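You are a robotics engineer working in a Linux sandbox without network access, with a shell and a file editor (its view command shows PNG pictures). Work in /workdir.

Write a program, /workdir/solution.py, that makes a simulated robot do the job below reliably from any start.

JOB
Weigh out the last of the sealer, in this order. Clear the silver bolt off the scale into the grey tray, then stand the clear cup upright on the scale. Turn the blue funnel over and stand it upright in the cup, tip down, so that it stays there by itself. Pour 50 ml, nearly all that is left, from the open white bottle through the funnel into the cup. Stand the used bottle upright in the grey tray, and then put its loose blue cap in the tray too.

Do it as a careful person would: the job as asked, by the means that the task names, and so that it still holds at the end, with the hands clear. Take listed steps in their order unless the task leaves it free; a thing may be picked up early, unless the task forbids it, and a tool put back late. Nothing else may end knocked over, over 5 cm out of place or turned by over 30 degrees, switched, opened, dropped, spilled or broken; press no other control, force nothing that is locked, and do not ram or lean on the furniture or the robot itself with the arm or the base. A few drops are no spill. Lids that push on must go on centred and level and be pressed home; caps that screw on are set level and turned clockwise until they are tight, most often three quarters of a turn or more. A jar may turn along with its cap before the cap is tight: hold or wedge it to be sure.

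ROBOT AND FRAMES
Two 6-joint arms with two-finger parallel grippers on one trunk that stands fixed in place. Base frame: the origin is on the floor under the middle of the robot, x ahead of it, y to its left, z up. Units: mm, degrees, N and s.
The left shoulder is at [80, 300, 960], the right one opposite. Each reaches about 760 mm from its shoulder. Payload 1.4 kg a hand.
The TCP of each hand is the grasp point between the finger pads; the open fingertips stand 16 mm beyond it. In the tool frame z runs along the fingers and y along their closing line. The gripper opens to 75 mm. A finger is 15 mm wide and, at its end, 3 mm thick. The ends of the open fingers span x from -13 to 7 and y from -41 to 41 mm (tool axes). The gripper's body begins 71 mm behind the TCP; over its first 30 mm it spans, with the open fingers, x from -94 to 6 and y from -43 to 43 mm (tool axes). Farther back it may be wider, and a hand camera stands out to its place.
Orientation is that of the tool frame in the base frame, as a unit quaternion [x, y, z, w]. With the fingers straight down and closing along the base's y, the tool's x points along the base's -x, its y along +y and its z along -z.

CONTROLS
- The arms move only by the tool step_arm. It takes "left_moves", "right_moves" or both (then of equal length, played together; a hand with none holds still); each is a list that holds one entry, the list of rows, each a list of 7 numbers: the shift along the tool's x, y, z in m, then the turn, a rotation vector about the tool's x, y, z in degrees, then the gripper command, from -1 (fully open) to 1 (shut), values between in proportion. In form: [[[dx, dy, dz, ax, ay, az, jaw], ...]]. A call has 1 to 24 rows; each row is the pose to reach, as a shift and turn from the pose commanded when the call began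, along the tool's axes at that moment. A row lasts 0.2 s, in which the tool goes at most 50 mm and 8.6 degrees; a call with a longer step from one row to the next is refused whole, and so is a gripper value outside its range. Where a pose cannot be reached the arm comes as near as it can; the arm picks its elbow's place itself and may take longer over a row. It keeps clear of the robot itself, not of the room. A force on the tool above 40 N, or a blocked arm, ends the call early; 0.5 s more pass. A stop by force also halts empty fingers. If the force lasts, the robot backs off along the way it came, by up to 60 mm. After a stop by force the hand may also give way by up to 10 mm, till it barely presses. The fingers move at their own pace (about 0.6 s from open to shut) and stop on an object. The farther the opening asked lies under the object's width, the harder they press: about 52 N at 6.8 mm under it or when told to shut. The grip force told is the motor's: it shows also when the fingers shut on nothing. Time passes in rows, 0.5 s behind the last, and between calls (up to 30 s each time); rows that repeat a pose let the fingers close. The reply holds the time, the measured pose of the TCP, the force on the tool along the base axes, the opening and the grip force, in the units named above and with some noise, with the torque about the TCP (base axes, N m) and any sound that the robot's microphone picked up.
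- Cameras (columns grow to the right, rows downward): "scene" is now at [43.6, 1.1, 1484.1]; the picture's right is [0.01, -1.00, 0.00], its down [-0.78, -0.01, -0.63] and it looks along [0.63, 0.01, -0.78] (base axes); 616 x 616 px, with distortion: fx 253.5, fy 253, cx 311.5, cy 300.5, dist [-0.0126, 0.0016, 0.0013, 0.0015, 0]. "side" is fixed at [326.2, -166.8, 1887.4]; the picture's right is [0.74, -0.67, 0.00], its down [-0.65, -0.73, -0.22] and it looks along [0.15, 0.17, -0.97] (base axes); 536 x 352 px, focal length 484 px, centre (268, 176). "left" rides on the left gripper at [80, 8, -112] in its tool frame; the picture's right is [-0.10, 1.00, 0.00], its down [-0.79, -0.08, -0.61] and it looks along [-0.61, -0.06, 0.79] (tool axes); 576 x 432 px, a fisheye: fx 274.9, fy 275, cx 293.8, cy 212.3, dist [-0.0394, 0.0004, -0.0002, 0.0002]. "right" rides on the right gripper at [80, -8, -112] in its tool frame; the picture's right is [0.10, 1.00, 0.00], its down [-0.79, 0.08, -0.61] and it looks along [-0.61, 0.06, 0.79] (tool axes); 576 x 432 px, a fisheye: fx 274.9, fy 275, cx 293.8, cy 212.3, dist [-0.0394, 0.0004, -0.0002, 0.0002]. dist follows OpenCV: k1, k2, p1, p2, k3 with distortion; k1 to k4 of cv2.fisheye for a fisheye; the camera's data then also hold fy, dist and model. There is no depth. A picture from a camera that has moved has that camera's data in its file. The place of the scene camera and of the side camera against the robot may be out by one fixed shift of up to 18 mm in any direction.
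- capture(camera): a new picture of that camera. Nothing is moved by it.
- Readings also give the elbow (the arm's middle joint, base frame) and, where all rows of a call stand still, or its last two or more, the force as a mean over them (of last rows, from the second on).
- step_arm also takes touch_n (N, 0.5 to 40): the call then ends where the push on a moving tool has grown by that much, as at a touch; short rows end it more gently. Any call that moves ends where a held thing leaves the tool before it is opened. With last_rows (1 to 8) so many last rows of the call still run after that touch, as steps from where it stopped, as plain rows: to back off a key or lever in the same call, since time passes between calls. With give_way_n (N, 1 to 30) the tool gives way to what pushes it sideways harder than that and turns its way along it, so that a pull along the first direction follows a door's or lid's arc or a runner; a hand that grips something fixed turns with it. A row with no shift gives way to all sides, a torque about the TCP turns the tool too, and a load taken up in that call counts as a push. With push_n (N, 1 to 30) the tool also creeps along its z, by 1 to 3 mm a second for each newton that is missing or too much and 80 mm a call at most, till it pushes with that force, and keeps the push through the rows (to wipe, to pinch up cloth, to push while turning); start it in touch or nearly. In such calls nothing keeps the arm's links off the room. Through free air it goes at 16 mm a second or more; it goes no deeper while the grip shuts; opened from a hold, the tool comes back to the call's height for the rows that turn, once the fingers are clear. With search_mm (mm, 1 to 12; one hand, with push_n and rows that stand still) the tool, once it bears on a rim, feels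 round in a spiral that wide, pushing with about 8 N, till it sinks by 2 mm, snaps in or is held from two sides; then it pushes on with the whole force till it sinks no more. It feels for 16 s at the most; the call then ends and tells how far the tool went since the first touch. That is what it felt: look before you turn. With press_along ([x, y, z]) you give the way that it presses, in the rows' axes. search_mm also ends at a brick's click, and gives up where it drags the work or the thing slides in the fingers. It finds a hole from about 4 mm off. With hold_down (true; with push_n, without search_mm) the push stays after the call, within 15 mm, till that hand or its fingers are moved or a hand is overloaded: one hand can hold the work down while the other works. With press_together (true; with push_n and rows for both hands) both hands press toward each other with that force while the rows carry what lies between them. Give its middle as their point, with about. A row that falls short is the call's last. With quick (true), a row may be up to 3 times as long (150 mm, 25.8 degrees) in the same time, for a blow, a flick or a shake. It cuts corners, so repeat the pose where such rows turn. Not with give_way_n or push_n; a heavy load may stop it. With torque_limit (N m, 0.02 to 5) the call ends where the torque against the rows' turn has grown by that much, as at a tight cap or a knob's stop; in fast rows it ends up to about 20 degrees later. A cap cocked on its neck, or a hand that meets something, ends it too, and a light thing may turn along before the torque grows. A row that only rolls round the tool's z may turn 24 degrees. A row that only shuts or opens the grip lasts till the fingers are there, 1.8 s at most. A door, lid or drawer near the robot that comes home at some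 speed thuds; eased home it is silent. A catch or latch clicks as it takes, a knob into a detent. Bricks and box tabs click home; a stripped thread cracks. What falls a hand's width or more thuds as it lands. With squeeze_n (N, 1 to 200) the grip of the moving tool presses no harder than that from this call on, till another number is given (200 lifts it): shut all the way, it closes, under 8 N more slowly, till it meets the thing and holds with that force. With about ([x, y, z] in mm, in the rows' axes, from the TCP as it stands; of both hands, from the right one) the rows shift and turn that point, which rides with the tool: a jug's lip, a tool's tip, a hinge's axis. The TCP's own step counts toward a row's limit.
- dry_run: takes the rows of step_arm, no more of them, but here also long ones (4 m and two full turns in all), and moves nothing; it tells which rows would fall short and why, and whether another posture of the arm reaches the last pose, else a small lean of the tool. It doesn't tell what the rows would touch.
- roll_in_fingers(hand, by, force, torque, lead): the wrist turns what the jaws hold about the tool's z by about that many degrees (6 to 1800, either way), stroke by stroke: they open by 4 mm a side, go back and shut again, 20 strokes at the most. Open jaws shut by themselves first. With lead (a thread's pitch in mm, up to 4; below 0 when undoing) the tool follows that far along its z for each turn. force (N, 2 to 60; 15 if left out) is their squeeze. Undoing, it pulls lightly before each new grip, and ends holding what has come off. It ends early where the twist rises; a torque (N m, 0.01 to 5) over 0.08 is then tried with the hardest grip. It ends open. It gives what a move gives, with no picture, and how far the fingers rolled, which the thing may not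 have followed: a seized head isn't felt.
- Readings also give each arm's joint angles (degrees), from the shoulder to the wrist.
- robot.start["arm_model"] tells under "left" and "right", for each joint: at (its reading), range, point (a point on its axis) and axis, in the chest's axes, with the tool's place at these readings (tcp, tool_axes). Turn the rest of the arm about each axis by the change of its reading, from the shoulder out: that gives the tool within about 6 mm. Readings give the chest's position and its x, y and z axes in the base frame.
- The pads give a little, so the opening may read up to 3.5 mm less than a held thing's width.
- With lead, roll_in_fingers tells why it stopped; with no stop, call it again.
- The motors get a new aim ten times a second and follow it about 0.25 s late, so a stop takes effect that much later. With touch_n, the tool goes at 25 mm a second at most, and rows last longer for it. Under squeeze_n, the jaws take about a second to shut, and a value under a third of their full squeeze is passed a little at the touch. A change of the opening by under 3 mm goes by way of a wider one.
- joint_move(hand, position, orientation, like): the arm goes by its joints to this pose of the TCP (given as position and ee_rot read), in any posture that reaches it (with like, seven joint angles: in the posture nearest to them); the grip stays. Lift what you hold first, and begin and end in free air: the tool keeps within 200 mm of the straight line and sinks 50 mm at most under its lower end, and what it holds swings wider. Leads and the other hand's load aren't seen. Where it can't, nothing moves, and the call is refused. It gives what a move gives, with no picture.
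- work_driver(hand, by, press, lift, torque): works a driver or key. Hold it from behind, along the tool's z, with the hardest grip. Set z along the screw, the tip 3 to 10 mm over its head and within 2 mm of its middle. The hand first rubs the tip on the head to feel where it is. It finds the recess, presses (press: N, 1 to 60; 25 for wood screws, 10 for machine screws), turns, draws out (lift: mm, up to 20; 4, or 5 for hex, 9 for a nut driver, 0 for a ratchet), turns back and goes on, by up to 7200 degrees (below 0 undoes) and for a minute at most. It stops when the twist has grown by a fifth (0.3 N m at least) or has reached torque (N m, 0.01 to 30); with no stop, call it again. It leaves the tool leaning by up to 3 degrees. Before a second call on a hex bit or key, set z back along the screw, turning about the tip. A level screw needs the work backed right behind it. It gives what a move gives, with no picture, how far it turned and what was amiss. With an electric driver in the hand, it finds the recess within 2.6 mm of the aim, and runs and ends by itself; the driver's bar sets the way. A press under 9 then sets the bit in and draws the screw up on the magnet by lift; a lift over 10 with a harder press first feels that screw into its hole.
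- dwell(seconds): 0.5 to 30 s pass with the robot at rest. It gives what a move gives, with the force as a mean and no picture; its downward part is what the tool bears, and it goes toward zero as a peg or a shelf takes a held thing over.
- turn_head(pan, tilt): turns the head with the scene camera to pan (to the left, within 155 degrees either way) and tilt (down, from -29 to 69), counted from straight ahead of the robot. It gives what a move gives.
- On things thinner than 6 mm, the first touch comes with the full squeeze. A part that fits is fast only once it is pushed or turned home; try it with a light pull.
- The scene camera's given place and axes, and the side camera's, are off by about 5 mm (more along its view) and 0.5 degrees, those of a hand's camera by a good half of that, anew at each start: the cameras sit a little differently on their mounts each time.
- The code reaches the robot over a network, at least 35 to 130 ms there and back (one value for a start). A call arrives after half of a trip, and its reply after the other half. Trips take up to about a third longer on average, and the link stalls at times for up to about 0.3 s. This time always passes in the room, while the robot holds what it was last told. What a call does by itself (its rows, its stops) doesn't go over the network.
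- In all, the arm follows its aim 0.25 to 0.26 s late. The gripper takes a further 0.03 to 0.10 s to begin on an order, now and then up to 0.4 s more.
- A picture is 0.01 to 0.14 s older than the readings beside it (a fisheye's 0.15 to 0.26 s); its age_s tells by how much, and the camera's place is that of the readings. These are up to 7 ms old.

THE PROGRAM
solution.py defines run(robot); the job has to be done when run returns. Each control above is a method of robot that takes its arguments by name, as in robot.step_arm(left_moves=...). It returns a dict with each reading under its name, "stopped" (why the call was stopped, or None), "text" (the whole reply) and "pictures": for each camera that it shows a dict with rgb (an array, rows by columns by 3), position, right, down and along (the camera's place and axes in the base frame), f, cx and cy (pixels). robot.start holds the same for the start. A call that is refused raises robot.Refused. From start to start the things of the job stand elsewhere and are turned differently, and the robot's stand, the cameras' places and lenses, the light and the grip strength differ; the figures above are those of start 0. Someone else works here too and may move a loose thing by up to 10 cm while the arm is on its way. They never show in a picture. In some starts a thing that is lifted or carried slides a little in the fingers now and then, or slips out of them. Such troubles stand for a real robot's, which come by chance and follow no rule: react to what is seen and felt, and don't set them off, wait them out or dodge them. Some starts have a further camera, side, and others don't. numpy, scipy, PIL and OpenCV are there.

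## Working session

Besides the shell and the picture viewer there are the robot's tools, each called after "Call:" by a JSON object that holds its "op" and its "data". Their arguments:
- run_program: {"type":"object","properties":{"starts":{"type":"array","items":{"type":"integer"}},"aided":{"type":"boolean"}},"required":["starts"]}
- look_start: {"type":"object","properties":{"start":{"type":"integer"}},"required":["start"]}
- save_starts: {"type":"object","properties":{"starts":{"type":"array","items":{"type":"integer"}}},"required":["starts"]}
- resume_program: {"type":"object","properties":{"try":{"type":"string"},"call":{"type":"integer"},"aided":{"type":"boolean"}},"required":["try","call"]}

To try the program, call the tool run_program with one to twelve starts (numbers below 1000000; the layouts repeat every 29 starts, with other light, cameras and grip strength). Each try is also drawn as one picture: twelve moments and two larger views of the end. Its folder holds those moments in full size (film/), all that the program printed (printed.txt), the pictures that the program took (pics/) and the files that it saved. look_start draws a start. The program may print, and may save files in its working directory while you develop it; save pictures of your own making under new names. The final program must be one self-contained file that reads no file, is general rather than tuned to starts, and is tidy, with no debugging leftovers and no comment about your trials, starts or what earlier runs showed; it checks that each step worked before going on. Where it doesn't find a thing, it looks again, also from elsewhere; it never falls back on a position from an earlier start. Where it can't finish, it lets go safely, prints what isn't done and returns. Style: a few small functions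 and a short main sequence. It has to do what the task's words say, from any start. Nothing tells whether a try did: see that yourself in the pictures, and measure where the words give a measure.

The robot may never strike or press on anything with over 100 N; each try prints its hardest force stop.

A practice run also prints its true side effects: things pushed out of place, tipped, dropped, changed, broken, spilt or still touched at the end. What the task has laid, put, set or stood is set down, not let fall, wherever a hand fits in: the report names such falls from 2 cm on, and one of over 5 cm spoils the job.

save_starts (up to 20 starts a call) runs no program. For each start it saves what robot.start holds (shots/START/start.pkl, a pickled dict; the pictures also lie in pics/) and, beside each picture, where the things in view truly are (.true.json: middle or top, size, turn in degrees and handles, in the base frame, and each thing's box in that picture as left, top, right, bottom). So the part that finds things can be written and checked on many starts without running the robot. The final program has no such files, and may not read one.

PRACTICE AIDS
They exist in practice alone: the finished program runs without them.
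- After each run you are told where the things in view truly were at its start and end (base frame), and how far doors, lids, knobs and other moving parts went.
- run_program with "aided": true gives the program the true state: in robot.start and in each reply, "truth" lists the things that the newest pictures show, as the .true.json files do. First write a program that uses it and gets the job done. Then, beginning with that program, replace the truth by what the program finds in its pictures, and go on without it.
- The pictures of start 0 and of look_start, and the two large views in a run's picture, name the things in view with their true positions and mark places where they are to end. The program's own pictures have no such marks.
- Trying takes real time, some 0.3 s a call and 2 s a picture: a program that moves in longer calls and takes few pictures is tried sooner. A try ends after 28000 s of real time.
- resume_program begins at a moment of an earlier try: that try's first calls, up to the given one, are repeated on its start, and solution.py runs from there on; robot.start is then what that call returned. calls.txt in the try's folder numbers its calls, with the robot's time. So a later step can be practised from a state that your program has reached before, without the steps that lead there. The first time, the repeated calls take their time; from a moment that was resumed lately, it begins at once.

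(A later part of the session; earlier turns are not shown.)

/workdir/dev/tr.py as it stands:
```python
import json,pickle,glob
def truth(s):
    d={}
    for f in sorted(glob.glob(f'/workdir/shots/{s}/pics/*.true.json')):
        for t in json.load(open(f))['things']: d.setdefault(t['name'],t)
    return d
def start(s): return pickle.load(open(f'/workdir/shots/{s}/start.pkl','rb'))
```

```bash
cd /workdir/dev; wc -l p[0-9]_*.py mock.py; cat p1_geometry.py p2_things.py
```

```text
  115 p1_geometry.py
  135 p2_things.py
  133 p3_vision.py
  152 p4_arm.py
  131 p5_look.py
  241 p6_task.py
   52 mock.py
  959 total
"""Weigh out 50 ml of sealer: clear the scale, set up cup and funnel, pour, tidy up.

Things are found by fitting their outlines to the edges in the pictures. Poses are 4 x 4 matrices; units are mm and
degrees.
"""
from collections import namedtuple
from itertools import product

import cv2
import numpy as np
from PIL import Image, ImageDraw, ImageFont
from scipy.spatial import cKDTree
from scipy.spatial.transform import Rotation

BENCH = 800.0
UP = np.array([0.0, 0.0, 1.0])


class Trouble(Exception):
    """A step could not be done."""


# ---------------------------------------------------------------- poses and arm geometry

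def turn(axis, degrees):
    c, s = np.cos(np.radians(degrees)), np.sin(np.radians(degrees))
    return np.array({"x": [[1, 0, 0], [0, c, -s], [0, s, c]], "y": [[c, 0, s], [0, 1, 0], [-s, 0, c]],
                     "z": [[c, -s, 0], [s, c, 0], [0, 0, 1]]}[axis])


def pose(place=(0, 0, 0), axes=np.eye(3)):
    T = np.eye(4)
    T[:3, :3], T[:3, 3] = axes, place
    return T


def inv(T):
    return pose(-T[:3, 3] @ T[:3, :3], T[:3, :3].T)


def put(T, points):
    return np.asarray(points, float) @ T[:3, :3].T + T[:3, 3]


def moved(T, shift, spin=(0, 0, 0)):
    """T shifted, and turned about its own origin, along the base axes."""
    return pose(T[:3, 3] + shift, Rotation.from_rotvec(spin, degrees=True).as_matrix() @ T[:3, :3])


def between(A, B):
    """The shift and the spin that move A to B."""
    return B[:3, 3] - A[:3, 3], Rotation.from_matrix(B[:3, :3] @ A[:3, :3].T).as_rotvec(degrees=True)


def size(v):
    return np.linalg.norm(v, axis=-1)


def bearing(v):
    return np.degrees(np.arctan2(v[1], v[0]))


def tilt(T):
    return np.degrees(np.arccos(np.clip(T[2, 2], -1, 1)))


def aim(heading, pitch, roll=0.0):
    """Tool axes with the fingers toward heading and pitch degrees below level."""
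    return turn("z", heading) @ turn("y", 90 + pitch) @ turn("z", roll)


UPPER_ARM, FOREARM, ELBOW_BEND, WRIST = 264.0, 252.3, 13.76, 74.0
WRIST_TO_TCP = np.array([44.0, 0.0, 166.5])
LIMITS = np.array([[-140, -88, 24, -88, -88, -118], [140, 118, 175, 88, 88, 118]])


def forward(base, q):
    """Tool pose, wrist and elbow of the arm at base, at joint angles q."""
    swing = turn("z", q[0])
    elbow = base + swing @ ([20, 0, 0] + UPPER_ARM * turn("y", q[1]) @ UP)
    wrist = elbow + FOREARM * swing @ turn("y", q[1] + q[2] - ELBOW_BEND) @ UP
    link = swing @ turn("y", q[1] + q[2] + q[3])
    axes = link @ turn("x", q[4]) @ turn("z", q[5])
    return pose(wrist + WRIST * link @ UP + axes @ WRIST_TO_TCP, axes), wrist, elbow


def inverse(base, T):
    """Joint angles for tool pose T; the elbow comes out stretched where T is too far off."""
    w = put(T, -WRIST_TO_TCP) - base
    M = turn("z", -bearing(w)) @ T[:3, :3]
    pitch = (np.arctan2(M[0, 2], M[2, 2]) + 1) % (2 * np.pi) - 1
    out, up = size(w[:2]) - 20 - WRIST * np.sin(pitch), w[2] - WRIST * np.cos(pitch)
    bend = np.arccos(np.clip((out ** 2 + up ** 2 - UPPER_ARM ** 2 - FOREARM ** 2) / (2 * UPPER_ARM * FOREARM), -1, 1))
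    lean = np.arctan2(out, up) - np.arctan2(FOREARM * np.sin(bend), UPPER_ARM + FOREARM * np.cos(bend))
    q = np.degrees([0, lean, bend, pitch - lean - bend, -np.arcsin(M[1, 2].clip(-1, 1)), np.arctan2(M[1, 0], M[1, 1])])
    return q + [bearing(w), 0, ELBOW_BEND, -ELBOW_BEND, 0, 0]


def loft(*sections):
    """Points on a solid that runs through rectangles (z, x from, x to, y from, y to)."""
    cuts = np.vstack([np.linspace(a, b, int(abs(a[0] - b[0]) / 17) + 2) for a, b in zip(sections, sections[1:])])
    return np.array([(x, y, z) for z, x0, x1, y0, y1 in cuts for x in np.linspace(x0, x1, int((x1 - x0) / 25) + 2)
                     for y in np.linspace(y0, y1, int((y1 - y0) / 25) + 2)])


FINGER = loft((15, -10, 7, 0, 3), (-15, -32, 7, 0, 6), (-50, -62, 7, 2, 24), (-68, -78, 7, 2, 24))
HAND_BODY = [loft((-66, -94, 7, -45, 45), (-101, -94, 7, -45, 45)), loft((-101, -76, -12, -32, 32), (-200, -76, -12, -32, 32)),
             loft((-112, -12, 70, -12, 12), (-128, -12, 70, -12, 12)), loft((-104, 70, 100, -18, 18), (-134, 70, 100, -18, 18))]


def hand_parts(gap):
    """Two fingers, gripper body, wrist, camera stalk and camera, as points in the tool frame."""
    finger = FINGER + [0, gap / 2, 0]
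    return [finger, finger * [1, -1, 1]] + HAND_BODY


# ---------------------------------------------------------------- shapes of the things

# Kinds of edge: weights of the steps in brightness and in blueness toward the inside; 1 if either sign will do.
BLUE, NOT_BLUE, DARK, FAINT, ANY = (-.03, .15, 0), (.03, -.15, 0), (-.3, 0, 0), (-.8, 0, 0), (.4, 0, 1)


def edge(corners, kind, step=4.0):
    """Rows of point, direction and kind along a line through corners that has the inside on its left."""
    corners = np.asarray(corners, float)
    run = np.r_[0, np.cumsum(size(np.diff(corners, axis=0)))]
    at = np.linspace(0, run[-1], int(run[-1] / step) + 2)
    at = (at[1:] + at[:-1]) / 2
    here, ahead = (np.array([np.interp(s, run, c) for c in corners.T]).T for s in (at, at + .01))
    return np.c_[here, (ahead - here) * 100, np.tile(kind, (len(at), 1))]


def ring(radius, height, kind, middle=(0, 0)):
    a = np.linspace(0, 2 * np.pi, 73)
    return edge(np.c_[middle[0] + radius * np.cos(a), middle[1] + radius * np.sin(a), height + 0 * a], kind)


def frame(width, length, radius, height, kind, middle=(0, 0)):
    corners = [(middle[0] + sx * (width / 2 - radius) + radius * np.cos(a),
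                middle[1] + sy * (length / 2 - radius) + radius * np.sin(a), height)
               for k, (sx, sy) in enumerate([(1, 1), (-1, 1), (-1, -1), (1, -1)])
               for a in np.radians(90 * k + np.linspace(0, 90, 7))]
    return edge(corners + corners[:1], kind, 7.0)


def facing(rows, eye):
    """How far eye lies on the outer side of each piece of a level edge."""
    return np.cross(eye - rows[:, :3], rows[:, 3:6])[:, 2]


class Thing:
    """A thing at pose T, with its origin under its middle and its z upward when it stands."""

    def __init__(self, name, height, marks):
        self.name, self.height, self.marks, self.T = name, height, list(marks), None

    def outline(self, eye, T):
        """The edges that it would show at T to a camera at eye."""
        rows = np.vstack(self.marks + self.silhouette(put(inv(T), eye)))
        return np.c_[put(T, rows[:, :3]), rows[:, 3:6] @ T[:3, :3].T, rows[:, 6:]]

    def distance(self, points):
        """How far points lie outside it."""
        p = put(inv(self.T), points)
        beside, beyond = self.beside(p), np.maximum(-p[..., 2], p[..., 2] - self.height)
        return np.hypot(beside.clip(0), beyond.clip(0)) + np.maximum(beside, beyond).clip(None, 0)


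class Box(Thing):
    def __init__(self, name, extent, marks=(), hollow=False):
        super().__init__(name, extent[2], marks)
        self.half, self.hollow = np.array(extent[:2]) / 2, hollow

    def beside(self, p):
        d = (abs(p[..., :2]) - self.half).max(-1)
        return abs(d + 2) - 2 if self.hollow else d

    def silhouette(self, eye):
        if not self.hollow:
            return []
        foot, rim, brim = (frame(*(2 * self.half - inset), 8, z, kind)
                           for inset, z, kind in ((1, 0, DARK), (0, self.height, DARK), (2, self.height, ANY)))
        return [foot[facing(foot, eye) > 0], rim[facing(rim, eye) < 0], brim[facing(brim, eye) > 60]]


class Round(Thing):
    """A solid of revolution with a profile of (radius, height); bands are rings seen on its near side only."""

    def __init__(self, name, profile, kind, marks=(), bands=()):
        super().__init__(name, profile[-1][1], marks)
        self.profile = np.array([(0, 0), *profile, (0, self.height)], float)
        self.kind, self.bands = kind, bands
        self.rings = [ring(r, h, kind) for r, h in profile]
        self.skin = np.vstack([ring(self.radius(h), h, kind)[::3, :3] for h in np.linspace(0, self.height, 9)])

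    def radius(self, height):
        return np.interp(height, self.profile[1:-1, 1], self.profile[1:-1, 0])

    def beside(self, p):
        return size(p[..., :2]) - self.radius(p[..., 2])

    def silhouette(self, eye):
        rows = [b[facing(b, eye) > .2 * size(eye[:2])] for b in self.bands]
        (r, h), (dr, dh) = self.profile[:-1].T, np.diff(self.profile, axis=0).T
        level = dh * r + dr * (eye[2] - h)
        for i, rim in enumerate(self.rings):
            toward = rim[:, :2] @ eye[:2] / r[i + 1]
            below, above = dh[i] * toward > level[i], dh[i + 1] * toward > level[i + 1]
            if dr[i] * dh[i + 1] > dh[i] * dr[i + 1]:
                rows += [rim[above & ~below], rim[below & ~above] * np.repeat([1, -1, 1], 3)]
            if abs(level[i]) < dh[i] * size(eye[:2]):
                for sign in (1, -1):
                    a = np.arctan2(eye[1], eye[0]) + sign * np.arccos(level[i] / (dh[i] * size(eye[:2])))
                    rows.append(edge([(s * np.cos(a), s * np.sin(a), z) for s, z in self.profile[i:i + 2][::sign]], self.kind))
        return rows


DISPLAY = (0, -85.6)
TAB = [(58, -10.5, 1), (72, -10.5, 1), (77, -5.5, 1), (77, 5.5, 1), (72, 10.5, 1), (58, 10.5, 1)]
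scale = Box("scale", (170, 220, 18), [frame(169, 219, 20, 18, ANY), frame(59, 22.3, 1, 18, ANY, DISPLAY),
                                      ring(9, 20, DARK, (55, -86))])
tray = Box("tray", (200, 150, 45), hollow=True)
bolt = Round("bolt", [(9.3, 0), (9.3, 7), (5, 7.1), (5, 58)], DARK)
cup = Round("cup", [(25.5, 0), (33.8, 70)], FAINT)
cap = Round("cap", [(16.7, 0), (16.7, 16)], BLUE)
funnel = Round("funnel", [(57.3, 0), (57.3, 6.2), (8.2, 71), (5.2, 125)], BLUE, [edge(TAB, (*BLUE[:2], 1), 3.0)])
bottle = Round("bottle", [(30, 0), (33, 4), (33, 116), (14.5, 149), (14.5, 168)], ANY, [ring(12.3, 168, DARK)],
               [ring(33, 83.3, BLUE), ring(33, 95, NOT_BLUE), ring(16.5, 147.5, BLUE), ring(15, 152, NOT_BLUE)])

THINGS = [scale, tray, funnel, bottle, cap, cup, bolt]
# Space to keep out of, for the machines along the back of the bench, with its place from the scale.
MACHINES = {Box("spindle", (400, 1600, 140)): (365, 0, 0), Box("clamp", (400, 300, 135)): (295, -420, 0),
            Box("mould", (400, 600, 260)): (400, -420, 0)}
FINGER_EDGE = np.array([(8, 54.7, -41.6), (8, 43.5, -14.6), (8, 38.8, 12.8), (8, 37.5, 12.8), (-6.5, 37.5, 14.6),
                        (-30, 38, -14.6), (-50.5, 39.3, -39.6)])
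open_fingers = Box("fingers", (0, 0, 0), [edge(FINGER_EDGE, DARK, 2), edge(FINGER_EDGE[::-1] * [1, -1, 1], DARK, 2)])


def known():
    return [thing for thing in THINGS if thing.T is not None]


def on_top(box, place, margin=0):
    return (abs(put(inv(box.T), place)[:2]) < box.half - margin).all()


def floor_at(place):
    """Height of what a thing at place would rest on."""
    return BENCH + max([0] + [z for box, z in ((scale, 18), (tray, 2.5)) if box.T is not None and on_top(box, place)])
```

```bash
cd /workdir/dev; cat p3_vision.py p4_arm.py
```

```text
# ---------------------------------------------------------------- fitting outlines to pictures

class View:
    """A picture, with its camera at pose T (x right, y down, z ahead)."""

    def __init__(self, picture):
        self.lens, self.rgb = picture, picture["rgb"].astype(np.float32)
        axes = Rotation.from_matrix(np.array([picture["right"], picture["down"], picture["along"]]).T)
        self.T = pose(picture["position"], axes.as_matrix())
        red, green, blue = np.moveaxis(self.rgb * 200 / np.percentile(self.rgb[::4, ::4], 85, axis=(0, 1)).clip(1), 2, 0)
        self.tones = np.dstack([(red + green + blue) / 3, blue - red]).astype(np.float32)
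        self.sharp, self.soft = (np.dstack(np.gradient(cv2.GaussianBlur(self.tones, (0, 0), s), axis=(1, 0))) * k
                                 for s, k in ((.9, 1), (1.8, 1.6)))
        v, u = np.indices(self.rgb.shape[:2])
        self.open = np.pad(np.hypot(u - picture["cx"], v - picture["cy"])[3:-3, 3:-3] < 278, 3).astype(np.uint8)

    def pixels(self, points, T=None):
        c = self.lens
        x, y, z = np.moveaxis(put(inv(self.T if T is None else T), points), -1, 0)
        if c["model"] == "fisheye":
            r = np.hypot(x, y) + 1e-9
            angle = np.arctan2(r, z)
            k = angle * np.polyval([*c["dist"][::-1], 1], np.minimum(angle ** 2, 3)) / r
            x, y = x * k, y * k
        else:
            k1, k2, p1, p2, _ = c["dist"]
            x, y = (x / z.clip(1)).clip(-3, 3), (y / z.clip(1)).clip(-3, 3)
            r = x * x + y * y
            k = 1 + k1 * r + k2 * r * r + 2 * p1 * y + 2 * p2 * x
            x, y = x * k + p2 * r, y * k + p1 * r
        return np.stack([c["cx"] + c["f"] * x, c["cy"] + c["fy"] * y], -1) - .5

    def cover(self, points, margin):
        """Leave out the part of the picture that a convex solid covers."""
        hull = cv2.convexHull(self.pixels(points).round().astype(np.int32))
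        cv2.fillConvexPoly(self.open, hull, 0)
        cv2.polylines(self.open, [hull], True, 0, 2 * margin)

    def trace(self, rows):
        """Pixels of outline rows and their normals toward the inside."""
        uv = self.pixels(rows[:, :3])
        du, dv = (self.pixels(rows[:, :3] + rows[:, 3:6]) - uv).T
        return uv, np.c_[dv, -du] / (np.hypot(du, dv)[:, None] + 1e-9)

    def edges(self, slopes, uv, normals, rows):
        """At pixels uv (any number for each row): the step across the outline, and how well it fits (-1 to 1)."""
        g = sample(slopes, uv)
        gu, gv = g[..., 0] * rows[:, 6] + g[..., 1] * rows[:, 7], g[..., 2] * rows[:, 6] + g[..., 3] * rows[:, 7]
        across, along = gu * normals[:, 0] + gv * normals[:, 1], gu * normals[:, 1] - gv * normals[:, 0]
        across = np.where(rows[:, 8] > 0, abs(across), across)
        return across, (across.clip(0) ** 2 - along ** 2 * (.5 + rows[:, 8] / 2)) / (gu ** 2 + gv ** 2 + 1) * sample(self.open, uv)


def sample(image, uv):
    return cv2.remap(image, uv.astype(np.float32), None, cv2.INTER_LINEAR)


def in_sight(view, thing, others):
    """The rows of a thing's outline that are in the picture and hidden by nothing, and their share of all."""
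    rows = thing.outline(view.T[:3, 3], thing.T)
    seen = sample(view.open, view.pixels(rows[None, :, :3]))[0] > 0
    back = view.T[:3, 3] - rows[:, :3]
    rays = rows[:, :3] + np.minimum(np.geomspace(8, 260, 18)[:, None] / size(back), 1)[..., None] * back
    for other in {thing, *others} - {tray, cup, bolt}:
        seen &= other.distance(rays).min(0) > -3
    return rows[seen], seen.mean()


def nearest_edges(view, rows, reach):
    """For each row: its pixel, its normal, how far along that the likeliest edge lies, and that edge's weight."""
    uv, normals = view.trace(rows)
    s = np.arange(-np.ceil(2.5 * reach), np.ceil(2.5 * reach) + .1, .5)
    step, fit = view.edges(view.sharp, uv + s[:, None, None] * normals, normals, rows)
    peaks = (step[1:-1] > step[:-2]) & (step[1:-1] >= step[2:])
    weight = peaks * fit[1:-1].clip(0) * np.exp(-.5 * (s[1:-1, None] / reach) ** 2)
    k, i = (weight * step[1:-1].clip(0) ** .2).argmax(0), np.arange(len(rows))
    a, b, c = step[(k - 1).clip(0), i], step[k + 1, i], step[(k + 3).clip(0, len(s) - 1), i]
    return uv, normals, s[k + 1] + .5 * np.clip((a - c) / np.minimum(a - 2 * b + c, -1e-6), -1, 1), weight[k, i]


def adjust(views, things, free, reaches=(4, 3, 2, 2, 1.5, 1, 1), others=()):
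    """Move the views and things in free, each given as (spread in mm, in degrees), till the outlines lie on edges."""
    before = {x: x.T for x in free}
    stiff = np.concatenate([np.r_[np.ones(3) * mm, np.ones(3) * deg] for mm, deg in free.values()]).clip(1e-3) ** -2.0
    for reach in reaches:
        A, b = np.diag(stiff), stiff * np.concatenate([np.r_[between(x.T, before[x])] for x in free])
        for view, thing in product(views, things):
            rows, _ = in_sight(view, thing, [*things, *others])
            if not len(rows):
                continue
            uv, normals, off, weight = nearest_edges(view, rows, reach)
            push = np.stack([((view.pixels(rows[:, :3] + .1 * e) - uv) * normals).sum(1) * 10 for e in np.eye(3)], 1)
            J = np.hstack([((x is thing) - (x is view)) * np.c_[push, np.radians(np.cross(rows[:, :3] - x.T[:3, 3], push))]
                           for x in free])
            A += J.T * weight @ J / reach ** 2
            b += J.T * weight @ off / reach ** 2
        for x, change in zip(free, np.linalg.solve(A, b).reshape(-1, 2, 3)):
            x.T = moved(x.T, *change)


def support(view, thing, others=()):
    """How well the picture bears out the visible outline of a thing (0 to 1), and the share of it that is visible."""
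    rows, share = in_sight(view, thing, others)
    return (nearest_edges(view, rows, 1.3)[3].mean() if len(rows) else 0.0), share


def scan(view, thing, poses, reach, step):
    """The likeliest few places of a thing that lies up to reach beside one of poses."""
    grid = np.arange(-reach, reach + .1, step)
    shifts = np.array(list(product(grid, grid, [0])))
    found = []
    for T in poses:
        rows = thing.outline(view.T[:3, 3], T)
        rows = rows[::len(rows) // 60 + 1]
        fit = view.edges(view.soft, view.pixels(rows[:, :3] + shifts[:, None]), view.trace(rows)[1], rows)[1].mean(1)
        found.append((fit.max(), moved(T, shifts[fit.argmax()])))
    return [T for _, T in sorted(found, key=lambda x: -x[0])[:6]]


SLIDING = ((10, 10, 0), (0, 0, 15))


def best_fit(views, thing, poses, others, spread=SLIDING):
    """Fit a thing from each of poses, leave it at the best, and tell how well that is borne out."""
    tried = []
    for thing.T in poses:
        adjust(views, [thing], {thing: spread}, (3, 2, 1.5, 1, 1), others)
        fit, share = np.array([support(view, thing, others) for view in views]).T
        tried.append((fit @ share / max(share.sum(), .6), thing.T))
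    fit, thing.T = max(tried, key=lambda x: x[0])
    return fit


# ---------------------------------------------------------------- an arm

class Arm:
    """Poses given to it are true ones: error is what its camera last showed between the readings and the truth."""

    def __init__(self, robot, side):
        self.robot, self.side, self.other = robot, side, None
        self.base = np.add(robot.start["chest position"], [*robot.start["arm_model"][side]["point"][0][:2], 0])
        self.error, self.trim, self.held, self.grip = np.eye(4), np.zeros((2, 3)), None, None
        self.note(robot.start)
        self.told, self.opening = self.reading, 75.0
        self.mount = inv(self.reading) @ View(robot.start["pictures"][side]).T

    @property
    def T(self):
        return self.reading @ self.error

    @property
    def target(self):
        return moved(self.told, *-self.trim) @ self.error

    def note(self, reply):
        self.reading = pose(reply[self.side + "_position"], Rotation.from_quat(reply[self.side + "_ee_rot"]).as_matrix())
        self.gap = reply[self.side + "_finger_gap"]
        if self.held:
            self.held.T = self.T @ inv(self.grip)

    def heading(self, place):
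        return bearing(place - self.base)

    def slack(self, T):
        """Degrees that the joints have to spare at T."""
        q = inverse(self.base, T @ inv(self.error))
        return min((q - LIMITS[0]).min(), (LIMITS[1] - q).min())

    def parts(self, T, gap):
        """The hand's parts, the wrist and the forearm at T, each as points."""
        _, wrist, elbow = forward(self.base, inverse(self.base, T))
        ball = np.vstack([np.eye(3), -np.eye(3)]) * 44
        links = [np.vstack([p + ball for p in np.linspace(wrist, end, n)]) for end, n in ((put(T, -WRIST_TO_TCP), 2), (elbow, 6))]
        return [put(T, part) for part in hand_parts(gap)] + links

    def room(self, T, gap, load=None, ignore=(), landing=False):
        """Least distance from the arm at T, with its load (thing, grip), to anything else."""
        parts = self.parts(T, gap)
        low = np.vstack(parts[:2] + ([put(T @ inv(load[1]), load[0].skin)] if load else []))
        points = np.vstack([low] + parts[2:])
        leeway = 20 * landing * (np.arange(len(points)) < len(low))
        room = min((points[:, 2] - BENCH + leeway).min(), 60)
        for thing in {*known(), *MACHINES} - {*ignore, load and load[0]}:
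            room = min(room, (thing.distance(points) + leeway * (thing is scale)).min())
        if self.other not in ignore:
            room = min(room, self.other.cloud().query(points, distance_upper_bound=70)[0].min() - 10)
        return room

    def cloud(self):
        if getattr(self, "cloud_at", None) is not self.reading:
            self.cloud_at, self.tree = self.reading, cKDTree(np.vstack(self.parts(self.T, self.gap)))
        return self.tree

    def play(self, poses, **options):
        """Go through poses, one a row."""
        for first in range(0, len(poses), 24):
            commands = [moved(T @ inv(self.error), *self.trim) for T in poses[first:first + 24]]
            steps = [between(np.eye(4), inv(self.told) @ T) for T in commands]
            rows = [np.r_[shift / 1000, spin, 1 - self.opening / 37.5].tolist() for shift, spin in steps]
            reply = self.robot.step_arm(**{self.side + "_moves": [rows]}, **options)
            self.note(reply)
            self.told = commands[-1]
            if reply["stopped"]:
                self.told, self.trim = self.reading, np.zeros((2, 3))
                raise Trouble(f"the {self.side} arm stopped: {reply['stopped']}")

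    def follow(self, poses, speed):
        """Go along closely spaced poses at up to speed mm a row, easing in and out."""
        steps = [between(a, b) for a, b in zip(poses, poses[1:])]
        run = np.cumsum([0] + [max(size(shift) / speed, size(spin) / min(7.5, speed / 3), 1e-6) for shift, spin in steps])
        pace = np.minimum(np.arange(1, run[-1] + 3) / 3, 1)
        pace = np.cumsum(np.minimum(pace, pace[::-1]))
        at = np.interp(pace / pace[-1] * run[-1], run, np.arange(len(run))).clip(0, len(steps) - 1e-6)
        self.play([moved(poses[int(k)], *(k % 1) * np.array(steps[int(k)])) for k in at])

    def glide(self, T, speed=15):
        self.follow([self.target, T], speed)

    def settle(self, T, within=1.0):
        """Go to T and take up the sag and friction of the joints."""
        self.glide(T)
        for _ in range(5):
            miss = np.array(between(self.T, T))
            if size(miss[0]) < within:
                return
            self.trim = (self.trim + .9 * miss).clip([[-14], [-2.5]], [[14], [2.5]])
            self.play([T])

    def route(self, T, ignore):
        """The lowest clear way to T, straight in the joints between a rise and a descent."""
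        load, ends = self.held and (self.held, self.grip), [self.target, T]
        ways = []
        for level in np.arange(0, 320, 30) + min(E[2, 3] for E in ends):
            raised = [moved(E, UP * max(0, level - E[2, 3])) for E in ends]
            qs = [inverse(self.base, E @ inv(self.error)).clip(*LIMITS) for E in (ends[0], *raised, T)]
            way = [forward(self.base, q)[0] @ self.error for a, b in zip(qs, qs[1:])
                   for q in np.linspace(a, b, int(abs(a - b).max() / 2.5) + 2)[1:]]
            tight = min(self.room(W, self.gap, load, ignore) - min(25, *(room + size(W[:3, 3] - E[:3, 3]) / 5 - 3
                        for E, room in zip(ends, rooms))) for rooms in [[self.room(E, self.gap, load, ignore) for E in ends]] for W in way)
            ways.append((tight, [ends[0], *way]))
            if tight >= 0:
                break
        tight, way = max(ways, key=lambda x: x[0])
        if tight < -15:
            raise Trouble(f"no clear way for the {self.side} arm")
        return way

    def travel(self, T, ignore=()):
        way = self.route(T, ignore)
        self.trim = np.zeros((2, 3))
        self.follow(way, 25 if self.held else 35)

    def open(self, opening):
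        self.held, self.opening = None, opening
        self.play([self.target])

    def close_on(self, thing, widths, squeeze):
        """Grip a thing, which has to leave an opening within widths."""
        self.opening = 0.0
        self.play([self.target], squeeze_n=squeeze)
        self.note(self.robot.dwell(seconds=.5))
        if not widths[0] <= self.gap <= widths[1]:
            raise Trouble(f"the {self.side} hand missed the {thing.name}")
        self.held, self.grip = thing, inv(thing.T) @ self.T

    def view(self):
        self.note(self.robot.dwell(seconds=.5))
        view = View(self.robot.capture(camera=self.side)["pictures"][self.side])
        view.T = self.T @ self.mount
        return view

    def calibrate(self, view):
        """Find how the camera sits on the hand, from the open fingers in its picture."""
        open_fingers.T = self.T
        adjust([view], [open_fingers], {view: (2, .3)}, (5, 4, 3, 2, 1.5, 1.5))
        self.mount = inv(self.T) @ view.T

    def unveil(self, view):
        """Leave the two arms out of this hand's picture."""
        for part in self.parts(self.T, self.gap)[:4] + self.other.parts(self.other.T, self.other.gap):
            if (put(inv(view.T), part)[:, 2] > -30).all():
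                view.cover(part, 3)
        return view
```

```bash
cd /workdir/dev; cat p5_look.py p6_task.py
```

```text
# ---------------------------------------------------------------- keeping track of the things

SURE = {scale: .6, tray: .5, funnel: .6, bottle: .42, cap: .65, cup: .5, bolt: .5}
RESTING = ((1, 1, 0), (0, 0, .7))


def resting(thing, place, yaw):
    """Pose of a thing at rest at place: the bolt lies, the others stand."""
    T = pose((*place[:2], BENCH if thing in (scale, tray) else floor_at((*place[:2], BENCH))), turn("z", yaw))
    return T @ pose((-29, 0, 8.5), turn("y", 90)) if thing is bolt else T


def middle(thing):
    return put(thing.T, UP * thing.height / 2)


def search(thing, views, places):
    """Look for a thing at rest within 50 mm of any of places; tell whether it was found."""
    yaws = {scale: range(-138, -40, 8), tray: np.arange(0, 180, 7.5), bolt: range(0, 360, 10), funnel: range(0, 360, 20)}
    poses = [resting(thing, place, yaw) for place in places for yaw in yaws.get(thing, [0])]
    others = set(known()) - {thing}
    reach, step = {scale: (49, 7), tray: (49, 7), funnel: (49, 7), bolt: (25, 2.5)}.get(thing, (48, 4))
    was = thing.T
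    found = [T for view in views[:1 if len(places) > 30 else 3] for T in scan(view, thing, poses, reach, step)]
    fit = best_fit(views, thing, found, others)
    print("search", thing.name, round(fit, 2), thing.T[:3, 3])
    if fit < SURE[thing]:
        thing.T = was
    return fit >= SURE[thing]


def around(place, reach, step):
    return [place[:2] + d for d in product(np.arange(-reach, reach + 1, step), repeat=2)]


def gone(thing, views):
    """Whether the pictures show the place of a thing without it."""
    fit, share = np.array([support(view, thing, known()) for view in views]).T
    return share.max() > .45 and fit @ share / share.sum() < .7 * SURE[thing]


def align(view, things):
    """Find the true pose of a hand camera from the things in its picture."""
    rows = np.vstack([in_sight(view, thing, known())[0] for thing in things])[::2]
    if len(rows) > 20:
        axes, steps = view.T[:3, :3], np.arange(-6, 6.1, .6)
        spins = np.array(list(product(steps, steps, range(-4, 5, 2))))
        uv = np.array([view.pixels(rows[:, :3], moved(view.T, 0, axes @ spin)) for spin in spins])
        fit = view.edges(view.soft, uv, view.trace(rows)[1], rows)[1].mean(1) - .005 * size(spins)
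        view.T = moved(view.T, 0, axes @ spins[fit.argmax()])
        adjust([view], things, {view: (5, 1.5)}, (5, 4, 3, 3, 2, 2), known())


class Bench:
    """The robot with its two arms and its cameras."""

    def __init__(self, robot):
        self.robot, self.left, self.right = robot, Arm(robot, "left"), Arm(robot, "right")
        self.left.other, self.right.other = self.right, self.left
        self.arms, self.head = (self.left, self.right), None

    def rest_pose(self, arm):
        return pose((340, arm.base[1] * 1.1, 1090), aim(-30 * np.sign(arm.base[1]), 58))

    def overview(self):
        view = View(self.robot.capture(camera="scene")["pictures"]["scene"])
        view.T = view.T if self.head is None else self.head
        for arm in self.arms:
            for part in arm.parts(arm.T, arm.gap):
                view.cover(part, 3)
        return view

    def wake(self):
        """Raise the hands, find everything, and bring the three cameras into agreement."""
        for arm in self.arms:
            rest = self.rest_pose(arm)
            arm.follow([arm.T, moved(arm.T, (-10, 0, 60)), pose((*arm.T[:2, 3] - (15, 0), 1050), aim(0, 65)), rest], 35)
        self.robot.turn_head(pan=0, tilt=55)
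        top, hands = self.overview(), [arm.view() for arm in self.arms]
        for thing in THINGS[:-1]:
            if not search(thing, [top], WHOLE_BENCH):
                raise Trouble(f"the {thing.name} was not found")
        adjust([top], known(), {top: (10, .5), **dict.fromkeys(known(), ((30, 30, 0), (0, 0, 15)))}, (2, 1.5, 1, 1))
        for arm, view in zip(self.arms, hands):
            arm.calibrate(view)
            align(arm.unveil(view), known())
        adjust([top, *hands], known(), {**dict.fromkeys([top, *hands], (8, 1)), **dict.fromkeys(known(), SLIDING)})
        drift = np.mean([(view.T @ inv(arm.mount) - arm.T)[:3, 3] for arm, view in zip(self.arms, hands)], 0) * (1, 1, 0)
        for x in (top, *hands, *known()):
            x.T = moved(x.T, -drift)
        self.head = top.T
        for arm, view in zip(self.arms, hands):
            arm.error = inv(arm.reading) @ view.T @ inv(arm.mount)
        for box, offset in MACHINES.items():
            box.T = pose(scale.T[:3, 3] + offset)
        if not search(bolt, [*hands, top], [put(scale.T, (x, y, 0)) for x in (-60, -20, 20, 60) for y in (-80, -40, 0, 40, 80)]):
            raise Trouble("the bolt was not found")

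    def look(self, arm):
        """Correct the pose of a hand, of what is held and of the things it sees, from a new picture."""
        view = arm.unveil(arm.view())
        still = [thing for thing in known() if thing not in (self.left.held, self.right.held)]
        align(view, still)
        for thing in still:
            if gone(thing, [view]):
                views = [self.overview(), view]
                if gone(thing, views):
                    search(thing, views, around(middle(thing), 100, 50 if thing is bolt else 100))
        adjust([view], still, {view: (5, 1.5), **dict.fromkeys(still, RESTING)}, (2.5, 2, 1.5, 1, 1), known())
        arm.error = inv(arm.reading) @ view.T @ inv(arm.mount)
        for holder in self.arms:
            if holder.held:
                self.check_load(holder, [view])
        return view

    def check_load(self, arm, views):
        thing, T = arm.held, arm.T @ inv(arm.grip)
        thing.T = T
        if thing in (funnel, bottle, cup):
            adjust(views, [thing], {thing: (5, 5)}, (10, 8, 6, 4, 3, 2, 1.5, 1), known())
            arm.grip = inv(thing.T) @ arm.T

    def park(self):
        for arm in self.arms:
            if size(between(arm.T, self.rest_pose(arm))[0]) > 20:
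                arm.travel(self.rest_pose(arm))


WHOLE_BENCH = list(product(range(300, 800, 100), range(-500, 500, 100)))


# ---------------------------------------------------------------- picking and placing

def backed(T, mm):
    return T @ pose((0, 0, -mm))


def merit(arm, T, gap, load=None, ignore=(), way=(0, 0, 0)):
    """How good a tool pose is for reach and for room, with its approach from T + way; below 0 it will not do."""
    start = moved(T, way)
    reach = min(arm.slack(T) - 3, arm.slack(start))
    if reach < 0:
        return reach - 100
    room = min(arm.room(P, gap, load, ignore, landing=True) for P in (T, start)) - 5
    return room if room < 0 else 50 + min(reach, 15) + 2 * min(room, 15)


def best(options, what):
    """The option with the highest merit among (merit, option)."""
    value, option = max(options, key=lambda x: x[0], default=(-1, None))
    if value < 0:
        raise Trouble(f"no room or no reach {what}")
    return option


Grip = namedtuple("Grip", "cost T opening widths standoff")


def grips(arm, thing):
    """Ways to take a thing at rest."""
    x, y, _ = place = middle(thing)
    floor, ahead = floor_at(place), arm.heading(place)
    if thing is bolt:
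        along = bearing(thing.T[:3, 2])
        x, y, _ = put(thing.T, UP * 26)
        return [Grip(abs(pitch - 60) / 5 + abs(skew) + 12 * (side % 2),
                     pose((*(place[:2] if side % 2 else (x, y)), floor + 17), aim(along + 90 * side + skew, pitch)),
                     *((75, (50, 62)) if side % 2 else (36, (5, 21))), 45)
                for side in range(4) for pitch in range(42, 80, 6) for skew in ((0,) if side % 2 else (-15, 0, 15))]
    height, pitches, opening, widths, standoff = {
        cup: (48, (55, 50, 60, 45, 65, 40), 75, (52, 70), 65), funnel: (98, (40, 45, 35, 50, 30), 45, (7, 18), 60),
        bottle: (75, (22, 26, 30, 34), 75, (58, 69), 65), cap: (18, (65, 70, 60, 55, 75, 50, 45), 60, (27, 36), 45)}[thing]
    return [Grip(rank + abs(swing) / 10, pose((x, y, floor + height), aim(ahead + swing, pitch)), opening, widths, standoff)
            for rank, pitch in enumerate(pitches) for swing in range(-60, 61, 15)]


def landing(arm, thing, grip, gap, spots):
    """The best (merit, tool pose) for putting a thing held by grip down at one of spots, each (cost, place)."""
    heading = bearing((resting(thing, spots[0][1], 0) @ grip)[:3, 2])
    options = [(-100, None)]
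    for cost, place in sorted(spots, key=lambda x: x[0]):
        for swing in range(-45, 46, 15):
            if 95 - cost - abs(swing) / 10 > max(value for value, _ in options):
                T = resting(thing, place, arm.heading(place) + swing - heading) @ grip
                value = min(merit(arm, T, gap, (thing, grip), way=UP * 55), merit(arm, backed(T, 50), gap, ignore=[thing]))
                options.append((value - cost - abs(swing) / 10, T))
    return max(options, key=lambda x: x[0])


def choose_grip(arm, thing, spots=None):
    """The best grip for a thing, such that it can then be put down at one of spots."""
    options = sorted(((merit(arm, g.T, g.opening, ignore=[thing], way=-g.standoff * g.T[:3, 2]) - g.cost, g)
                      for g in grips(arm, thing)), key=lambda x: -x[0])
    options = [(value, g) for value, g in options if value >= 0]
    if spots:
        kinds = {(round(g.T[2, 2], 2), g.opening): (value, g) for value, g in options[::-1]}
        ends = [(value, landing(arm, thing, inv(thing.T) @ g.T, release_gap(g.widths[1]), spots)[0], g) for value, g in kinds.values()]
        options = [(value + end, g) for value, end, g in ends if end >= 0]
    return best(options, f"for the {arm.side} hand to move the {thing.name}")


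def release_gap(width):
    return min(width + 14, 75)


def pick(bench, arm, thing, spots=None):
    """Take a thing, looking again on the way in case it is no longer where it was."""
    for _ in range(4):
        grip, was = choose_grip(arm, thing, spots), middle(thing)
        relative = inv(thing.T) @ grip.T
        arm.opening = grip.opening
        arm.travel(backed(grip.T, grip.standoff))
        for standoff in (grip.standoff - 10, 0, None):
            bench.look(arm)
            if size(middle(thing) - was) > 10:
                arm.glide(backed(grip.T, grip.standoff))
                break
            arm.settle(backed(thing.T @ relative, standoff or 0))
        else:
            arm.close_on(thing, grip.widths, SQUEEZE[thing])
            arm.glide(moved(arm.target, UP * 30), 10)
            return
    raise Trouble(f"the {thing.name} keeps moving")


SQUEEZE = {bolt: 35, cup: 20, funnel: 35, bottle: 35, cap: 25}


def set_down(bench, arm, spots):
    """Put what the hand holds down at the best of spots(), let go and draw back."""
    thing = arm.held
    for _ in range(4):
        T = best([landing(arm, thing, arm.grip, release_gap(arm.gap), spots())], f"to put the {thing.name} down")
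        above = moved(T, UP * 55)
        if size(between(arm.T, above)[0]) < 15 and _:
            break
        arm.travel(above)
        bench.look(arm)
    arm.glide(above)
    arm.settle(moved(T, UP * 10), 1.5)
    arm.glide(moved(T, -UP), 5)
    arm.open(release_gap(arm.gap))
    thing.T = resting(thing, middle(thing), bearing(thing.T[:3, 2 if thing is bolt else 0]))
    arm.glide(backed(arm.target, 65))
    bench.look(arm)


def tray_spots(arm, thing):
    """Places in the tray: its far end is for the bottle, its near end for the small things."""
    far = np.sign(tray.T[:3, 0] @ (tray.T[:3, 3] - arm.base))
    wish = (45 * far, 0) if thing is bottle else (-45 * far, 0)
    return [(size(np.subtract((x, y), wish)) / 6, put(tray.T, (x, y, 0))) for x in range(-60, 61, 15) for y in range(-40, 41, 20)]


def clear_bolt(bench):
    arm = bench.right
    try:
        choose_grip(arm, bolt, tray_spots(arm, bolt))
    except Trouble:
        relay = [(abs(x) / 10 + (y + 40) / 5, put(scale.T, (x + 30, y, 0))) for x in (-20, 0) for y in (-40, -20)]
        pick(bench, bench.left, bolt, relay)
        set_down(bench, bench.left, lambda: relay)
        bench.park()
    pick(bench, arm, bolt, tray_spots(arm, bolt))
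    set_down(bench, arm, lambda: tray_spots(arm, bolt))


def pan_spots():
    return [(0, put(scale.T, (10, 5, 0)))]


def stand_cup(bench):
    pick(bench, bench.left, cup, pan_spots())
    set_down(bench, bench.left, pan_spots)


PINCH = pose((53, 0, 11), turn("y", -37) @ turn("z", -90) @ turn("y", -38))


def pass_funnel(bench):
    """The left hand takes the funnel by its spout and turns its mouth to the right hand, which pinches the rim."""
    left, right = bench.arms
    pick(bench, left, funnel)
    offers = [pose((470, 90, 990), turn("z", -105) @ turn("y", -80) @ turn("z", spin)) @ pose((0, 0, -50)) @ left.grip
              for spin in range(0, 360, 10)]
    left.travel(max(offers, key=left.slack))
    bench.look(left)
    pinch = max((pose(axes=turn("z", a)) @ PINCH for a in range(40, 321, 10)), key=lambda P: right.slack(funnel.T @ P))
    right.opening = 36
    right.travel(backed(funnel.T @ pinch, 60))
    for standoff in (40, 0):
        bench.look(right)
        right.settle(backed(funnel.T @ pinch, standoff))
    bench.look(right)
    right.close_on(funnel, (-1, 12), 35)
    left.open(45)
    left.glide(backed(left.target, 60))
    bench.look(right)
    left.travel(bench.rest_pose(left))


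def seat_funnel(bench):
    """Stand the funnel's tip in the middle of the cup and let it lean on the cup's rim, toward its tab."""
    arm = bench.right
    seats = [pose((0, 0, 2), turn("z", a) @ turn("y", 7) @ turn("x", 180)) @ pose((0, 0, -125)) for a in range(0, 360, 10)]
    seat = best([(merit(arm, cup.T @ S @ arm.grip, 30, ignore=[funnel], way=UP * 85) + arm.slack(cup.T @ S @ arm.grip) / 10, S) for S in seats],
                "to put the funnel in the cup")
    arm.travel(moved(cup.T @ seat @ arm.grip, UP * 90))
    for height in (78, 15, 5):
        bench.look(arm)
        arm.settle(moved(cup.T @ seat @ arm.grip, UP * height))
    arm.glide(moved(arm.target, -UP * 6), 3)
    bench.look(arm)
    arm.open(22)
    arm.glide(backed(arm.target, 50), 8)
    bench.look(arm)


def pour(bench):
    left, arm = bench.arms
    pick(bench, arm, bottle, tray_spots(arm, bottle))
    bench.look(arm)
    spot = put(scale.T, (*DISPLAY, 18))
    left.travel(pose(spot + (-30, 70, 45), aim(left.heading(spot) , 70)))
    mouth = funnel.T[:3, 3]

    def tipped(heading, spin, angle, height):
        axes = turn("z", heading) @ turn("y", angle) @ turn("z", spin - bearing(arm.grip[:3, 2]))
        return pose(mouth + UP * height - axes @ UP * 168, axes) @ arm.grip

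    options = []
    for heading, spin in product(arm.heading(mouth) + np.arange(50, 151, 10), range(-120, -39, 10)):
        if min(arm.slack(tipped(heading, spin, a, 60)) for a in (70, 100, 125)) > 0:
            for height in range(30, 100, 10):
                value = min(merit(arm, tipped(heading, spin, a, height), arm.gap, (bottle, arm.grip), way=UP * 40 * (a < 90)) for a in (85, 105, 125))
                options.append((value - height / 2, (heading, spin, height)))
    heading, spin, height = best(options, "to pour")
    print("pour", heading - arm.heading(mouth), spin, height)
    arm.travel(tipped(heading, spin, 50, height + 70))
    bench.look(arm)
    arm.settle(tipped(heading, spin, 65, height + 30), 2)
    bench.look(arm)
    for a in (75, 80, 85, 88, 91, 94, 97, 100, 103, 106, 109, 112, 115, 118, 121, 125):
        arm.glide(tipped(heading, spin, a, height + max(0, 85 - a)), 6)
        left.view()
        bench.robot.dwell(seconds=2)
        left.view()
        if a in (85, 103, 125):
            bench.look(arm)
            bench.overview()
    arm.glide(tipped(heading, spin, 85, height))
    arm.glide(tipped(heading, spin, 50, height + 70))
    left.travel(bench.rest_pose(left))
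    set_down(bench, arm, lambda: tray_spots(arm, bottle))


def stow_cap(bench):
    arm = bench.right
    pick(bench, arm, cap, tray_spots(arm, cap))
    set_down(bench, arm, lambda: tray_spots(arm, cap))


def run(robot):
    bench = Bench(robot)
    bench.wake()
    for step in (clear_bolt, stand_cup, pass_funnel, seat_funnel, pour, stow_cap):
        print("==", step.__name__)
        step(bench)
        if step is not pass_funnel:
            bench.park()
            bench.overview()
```

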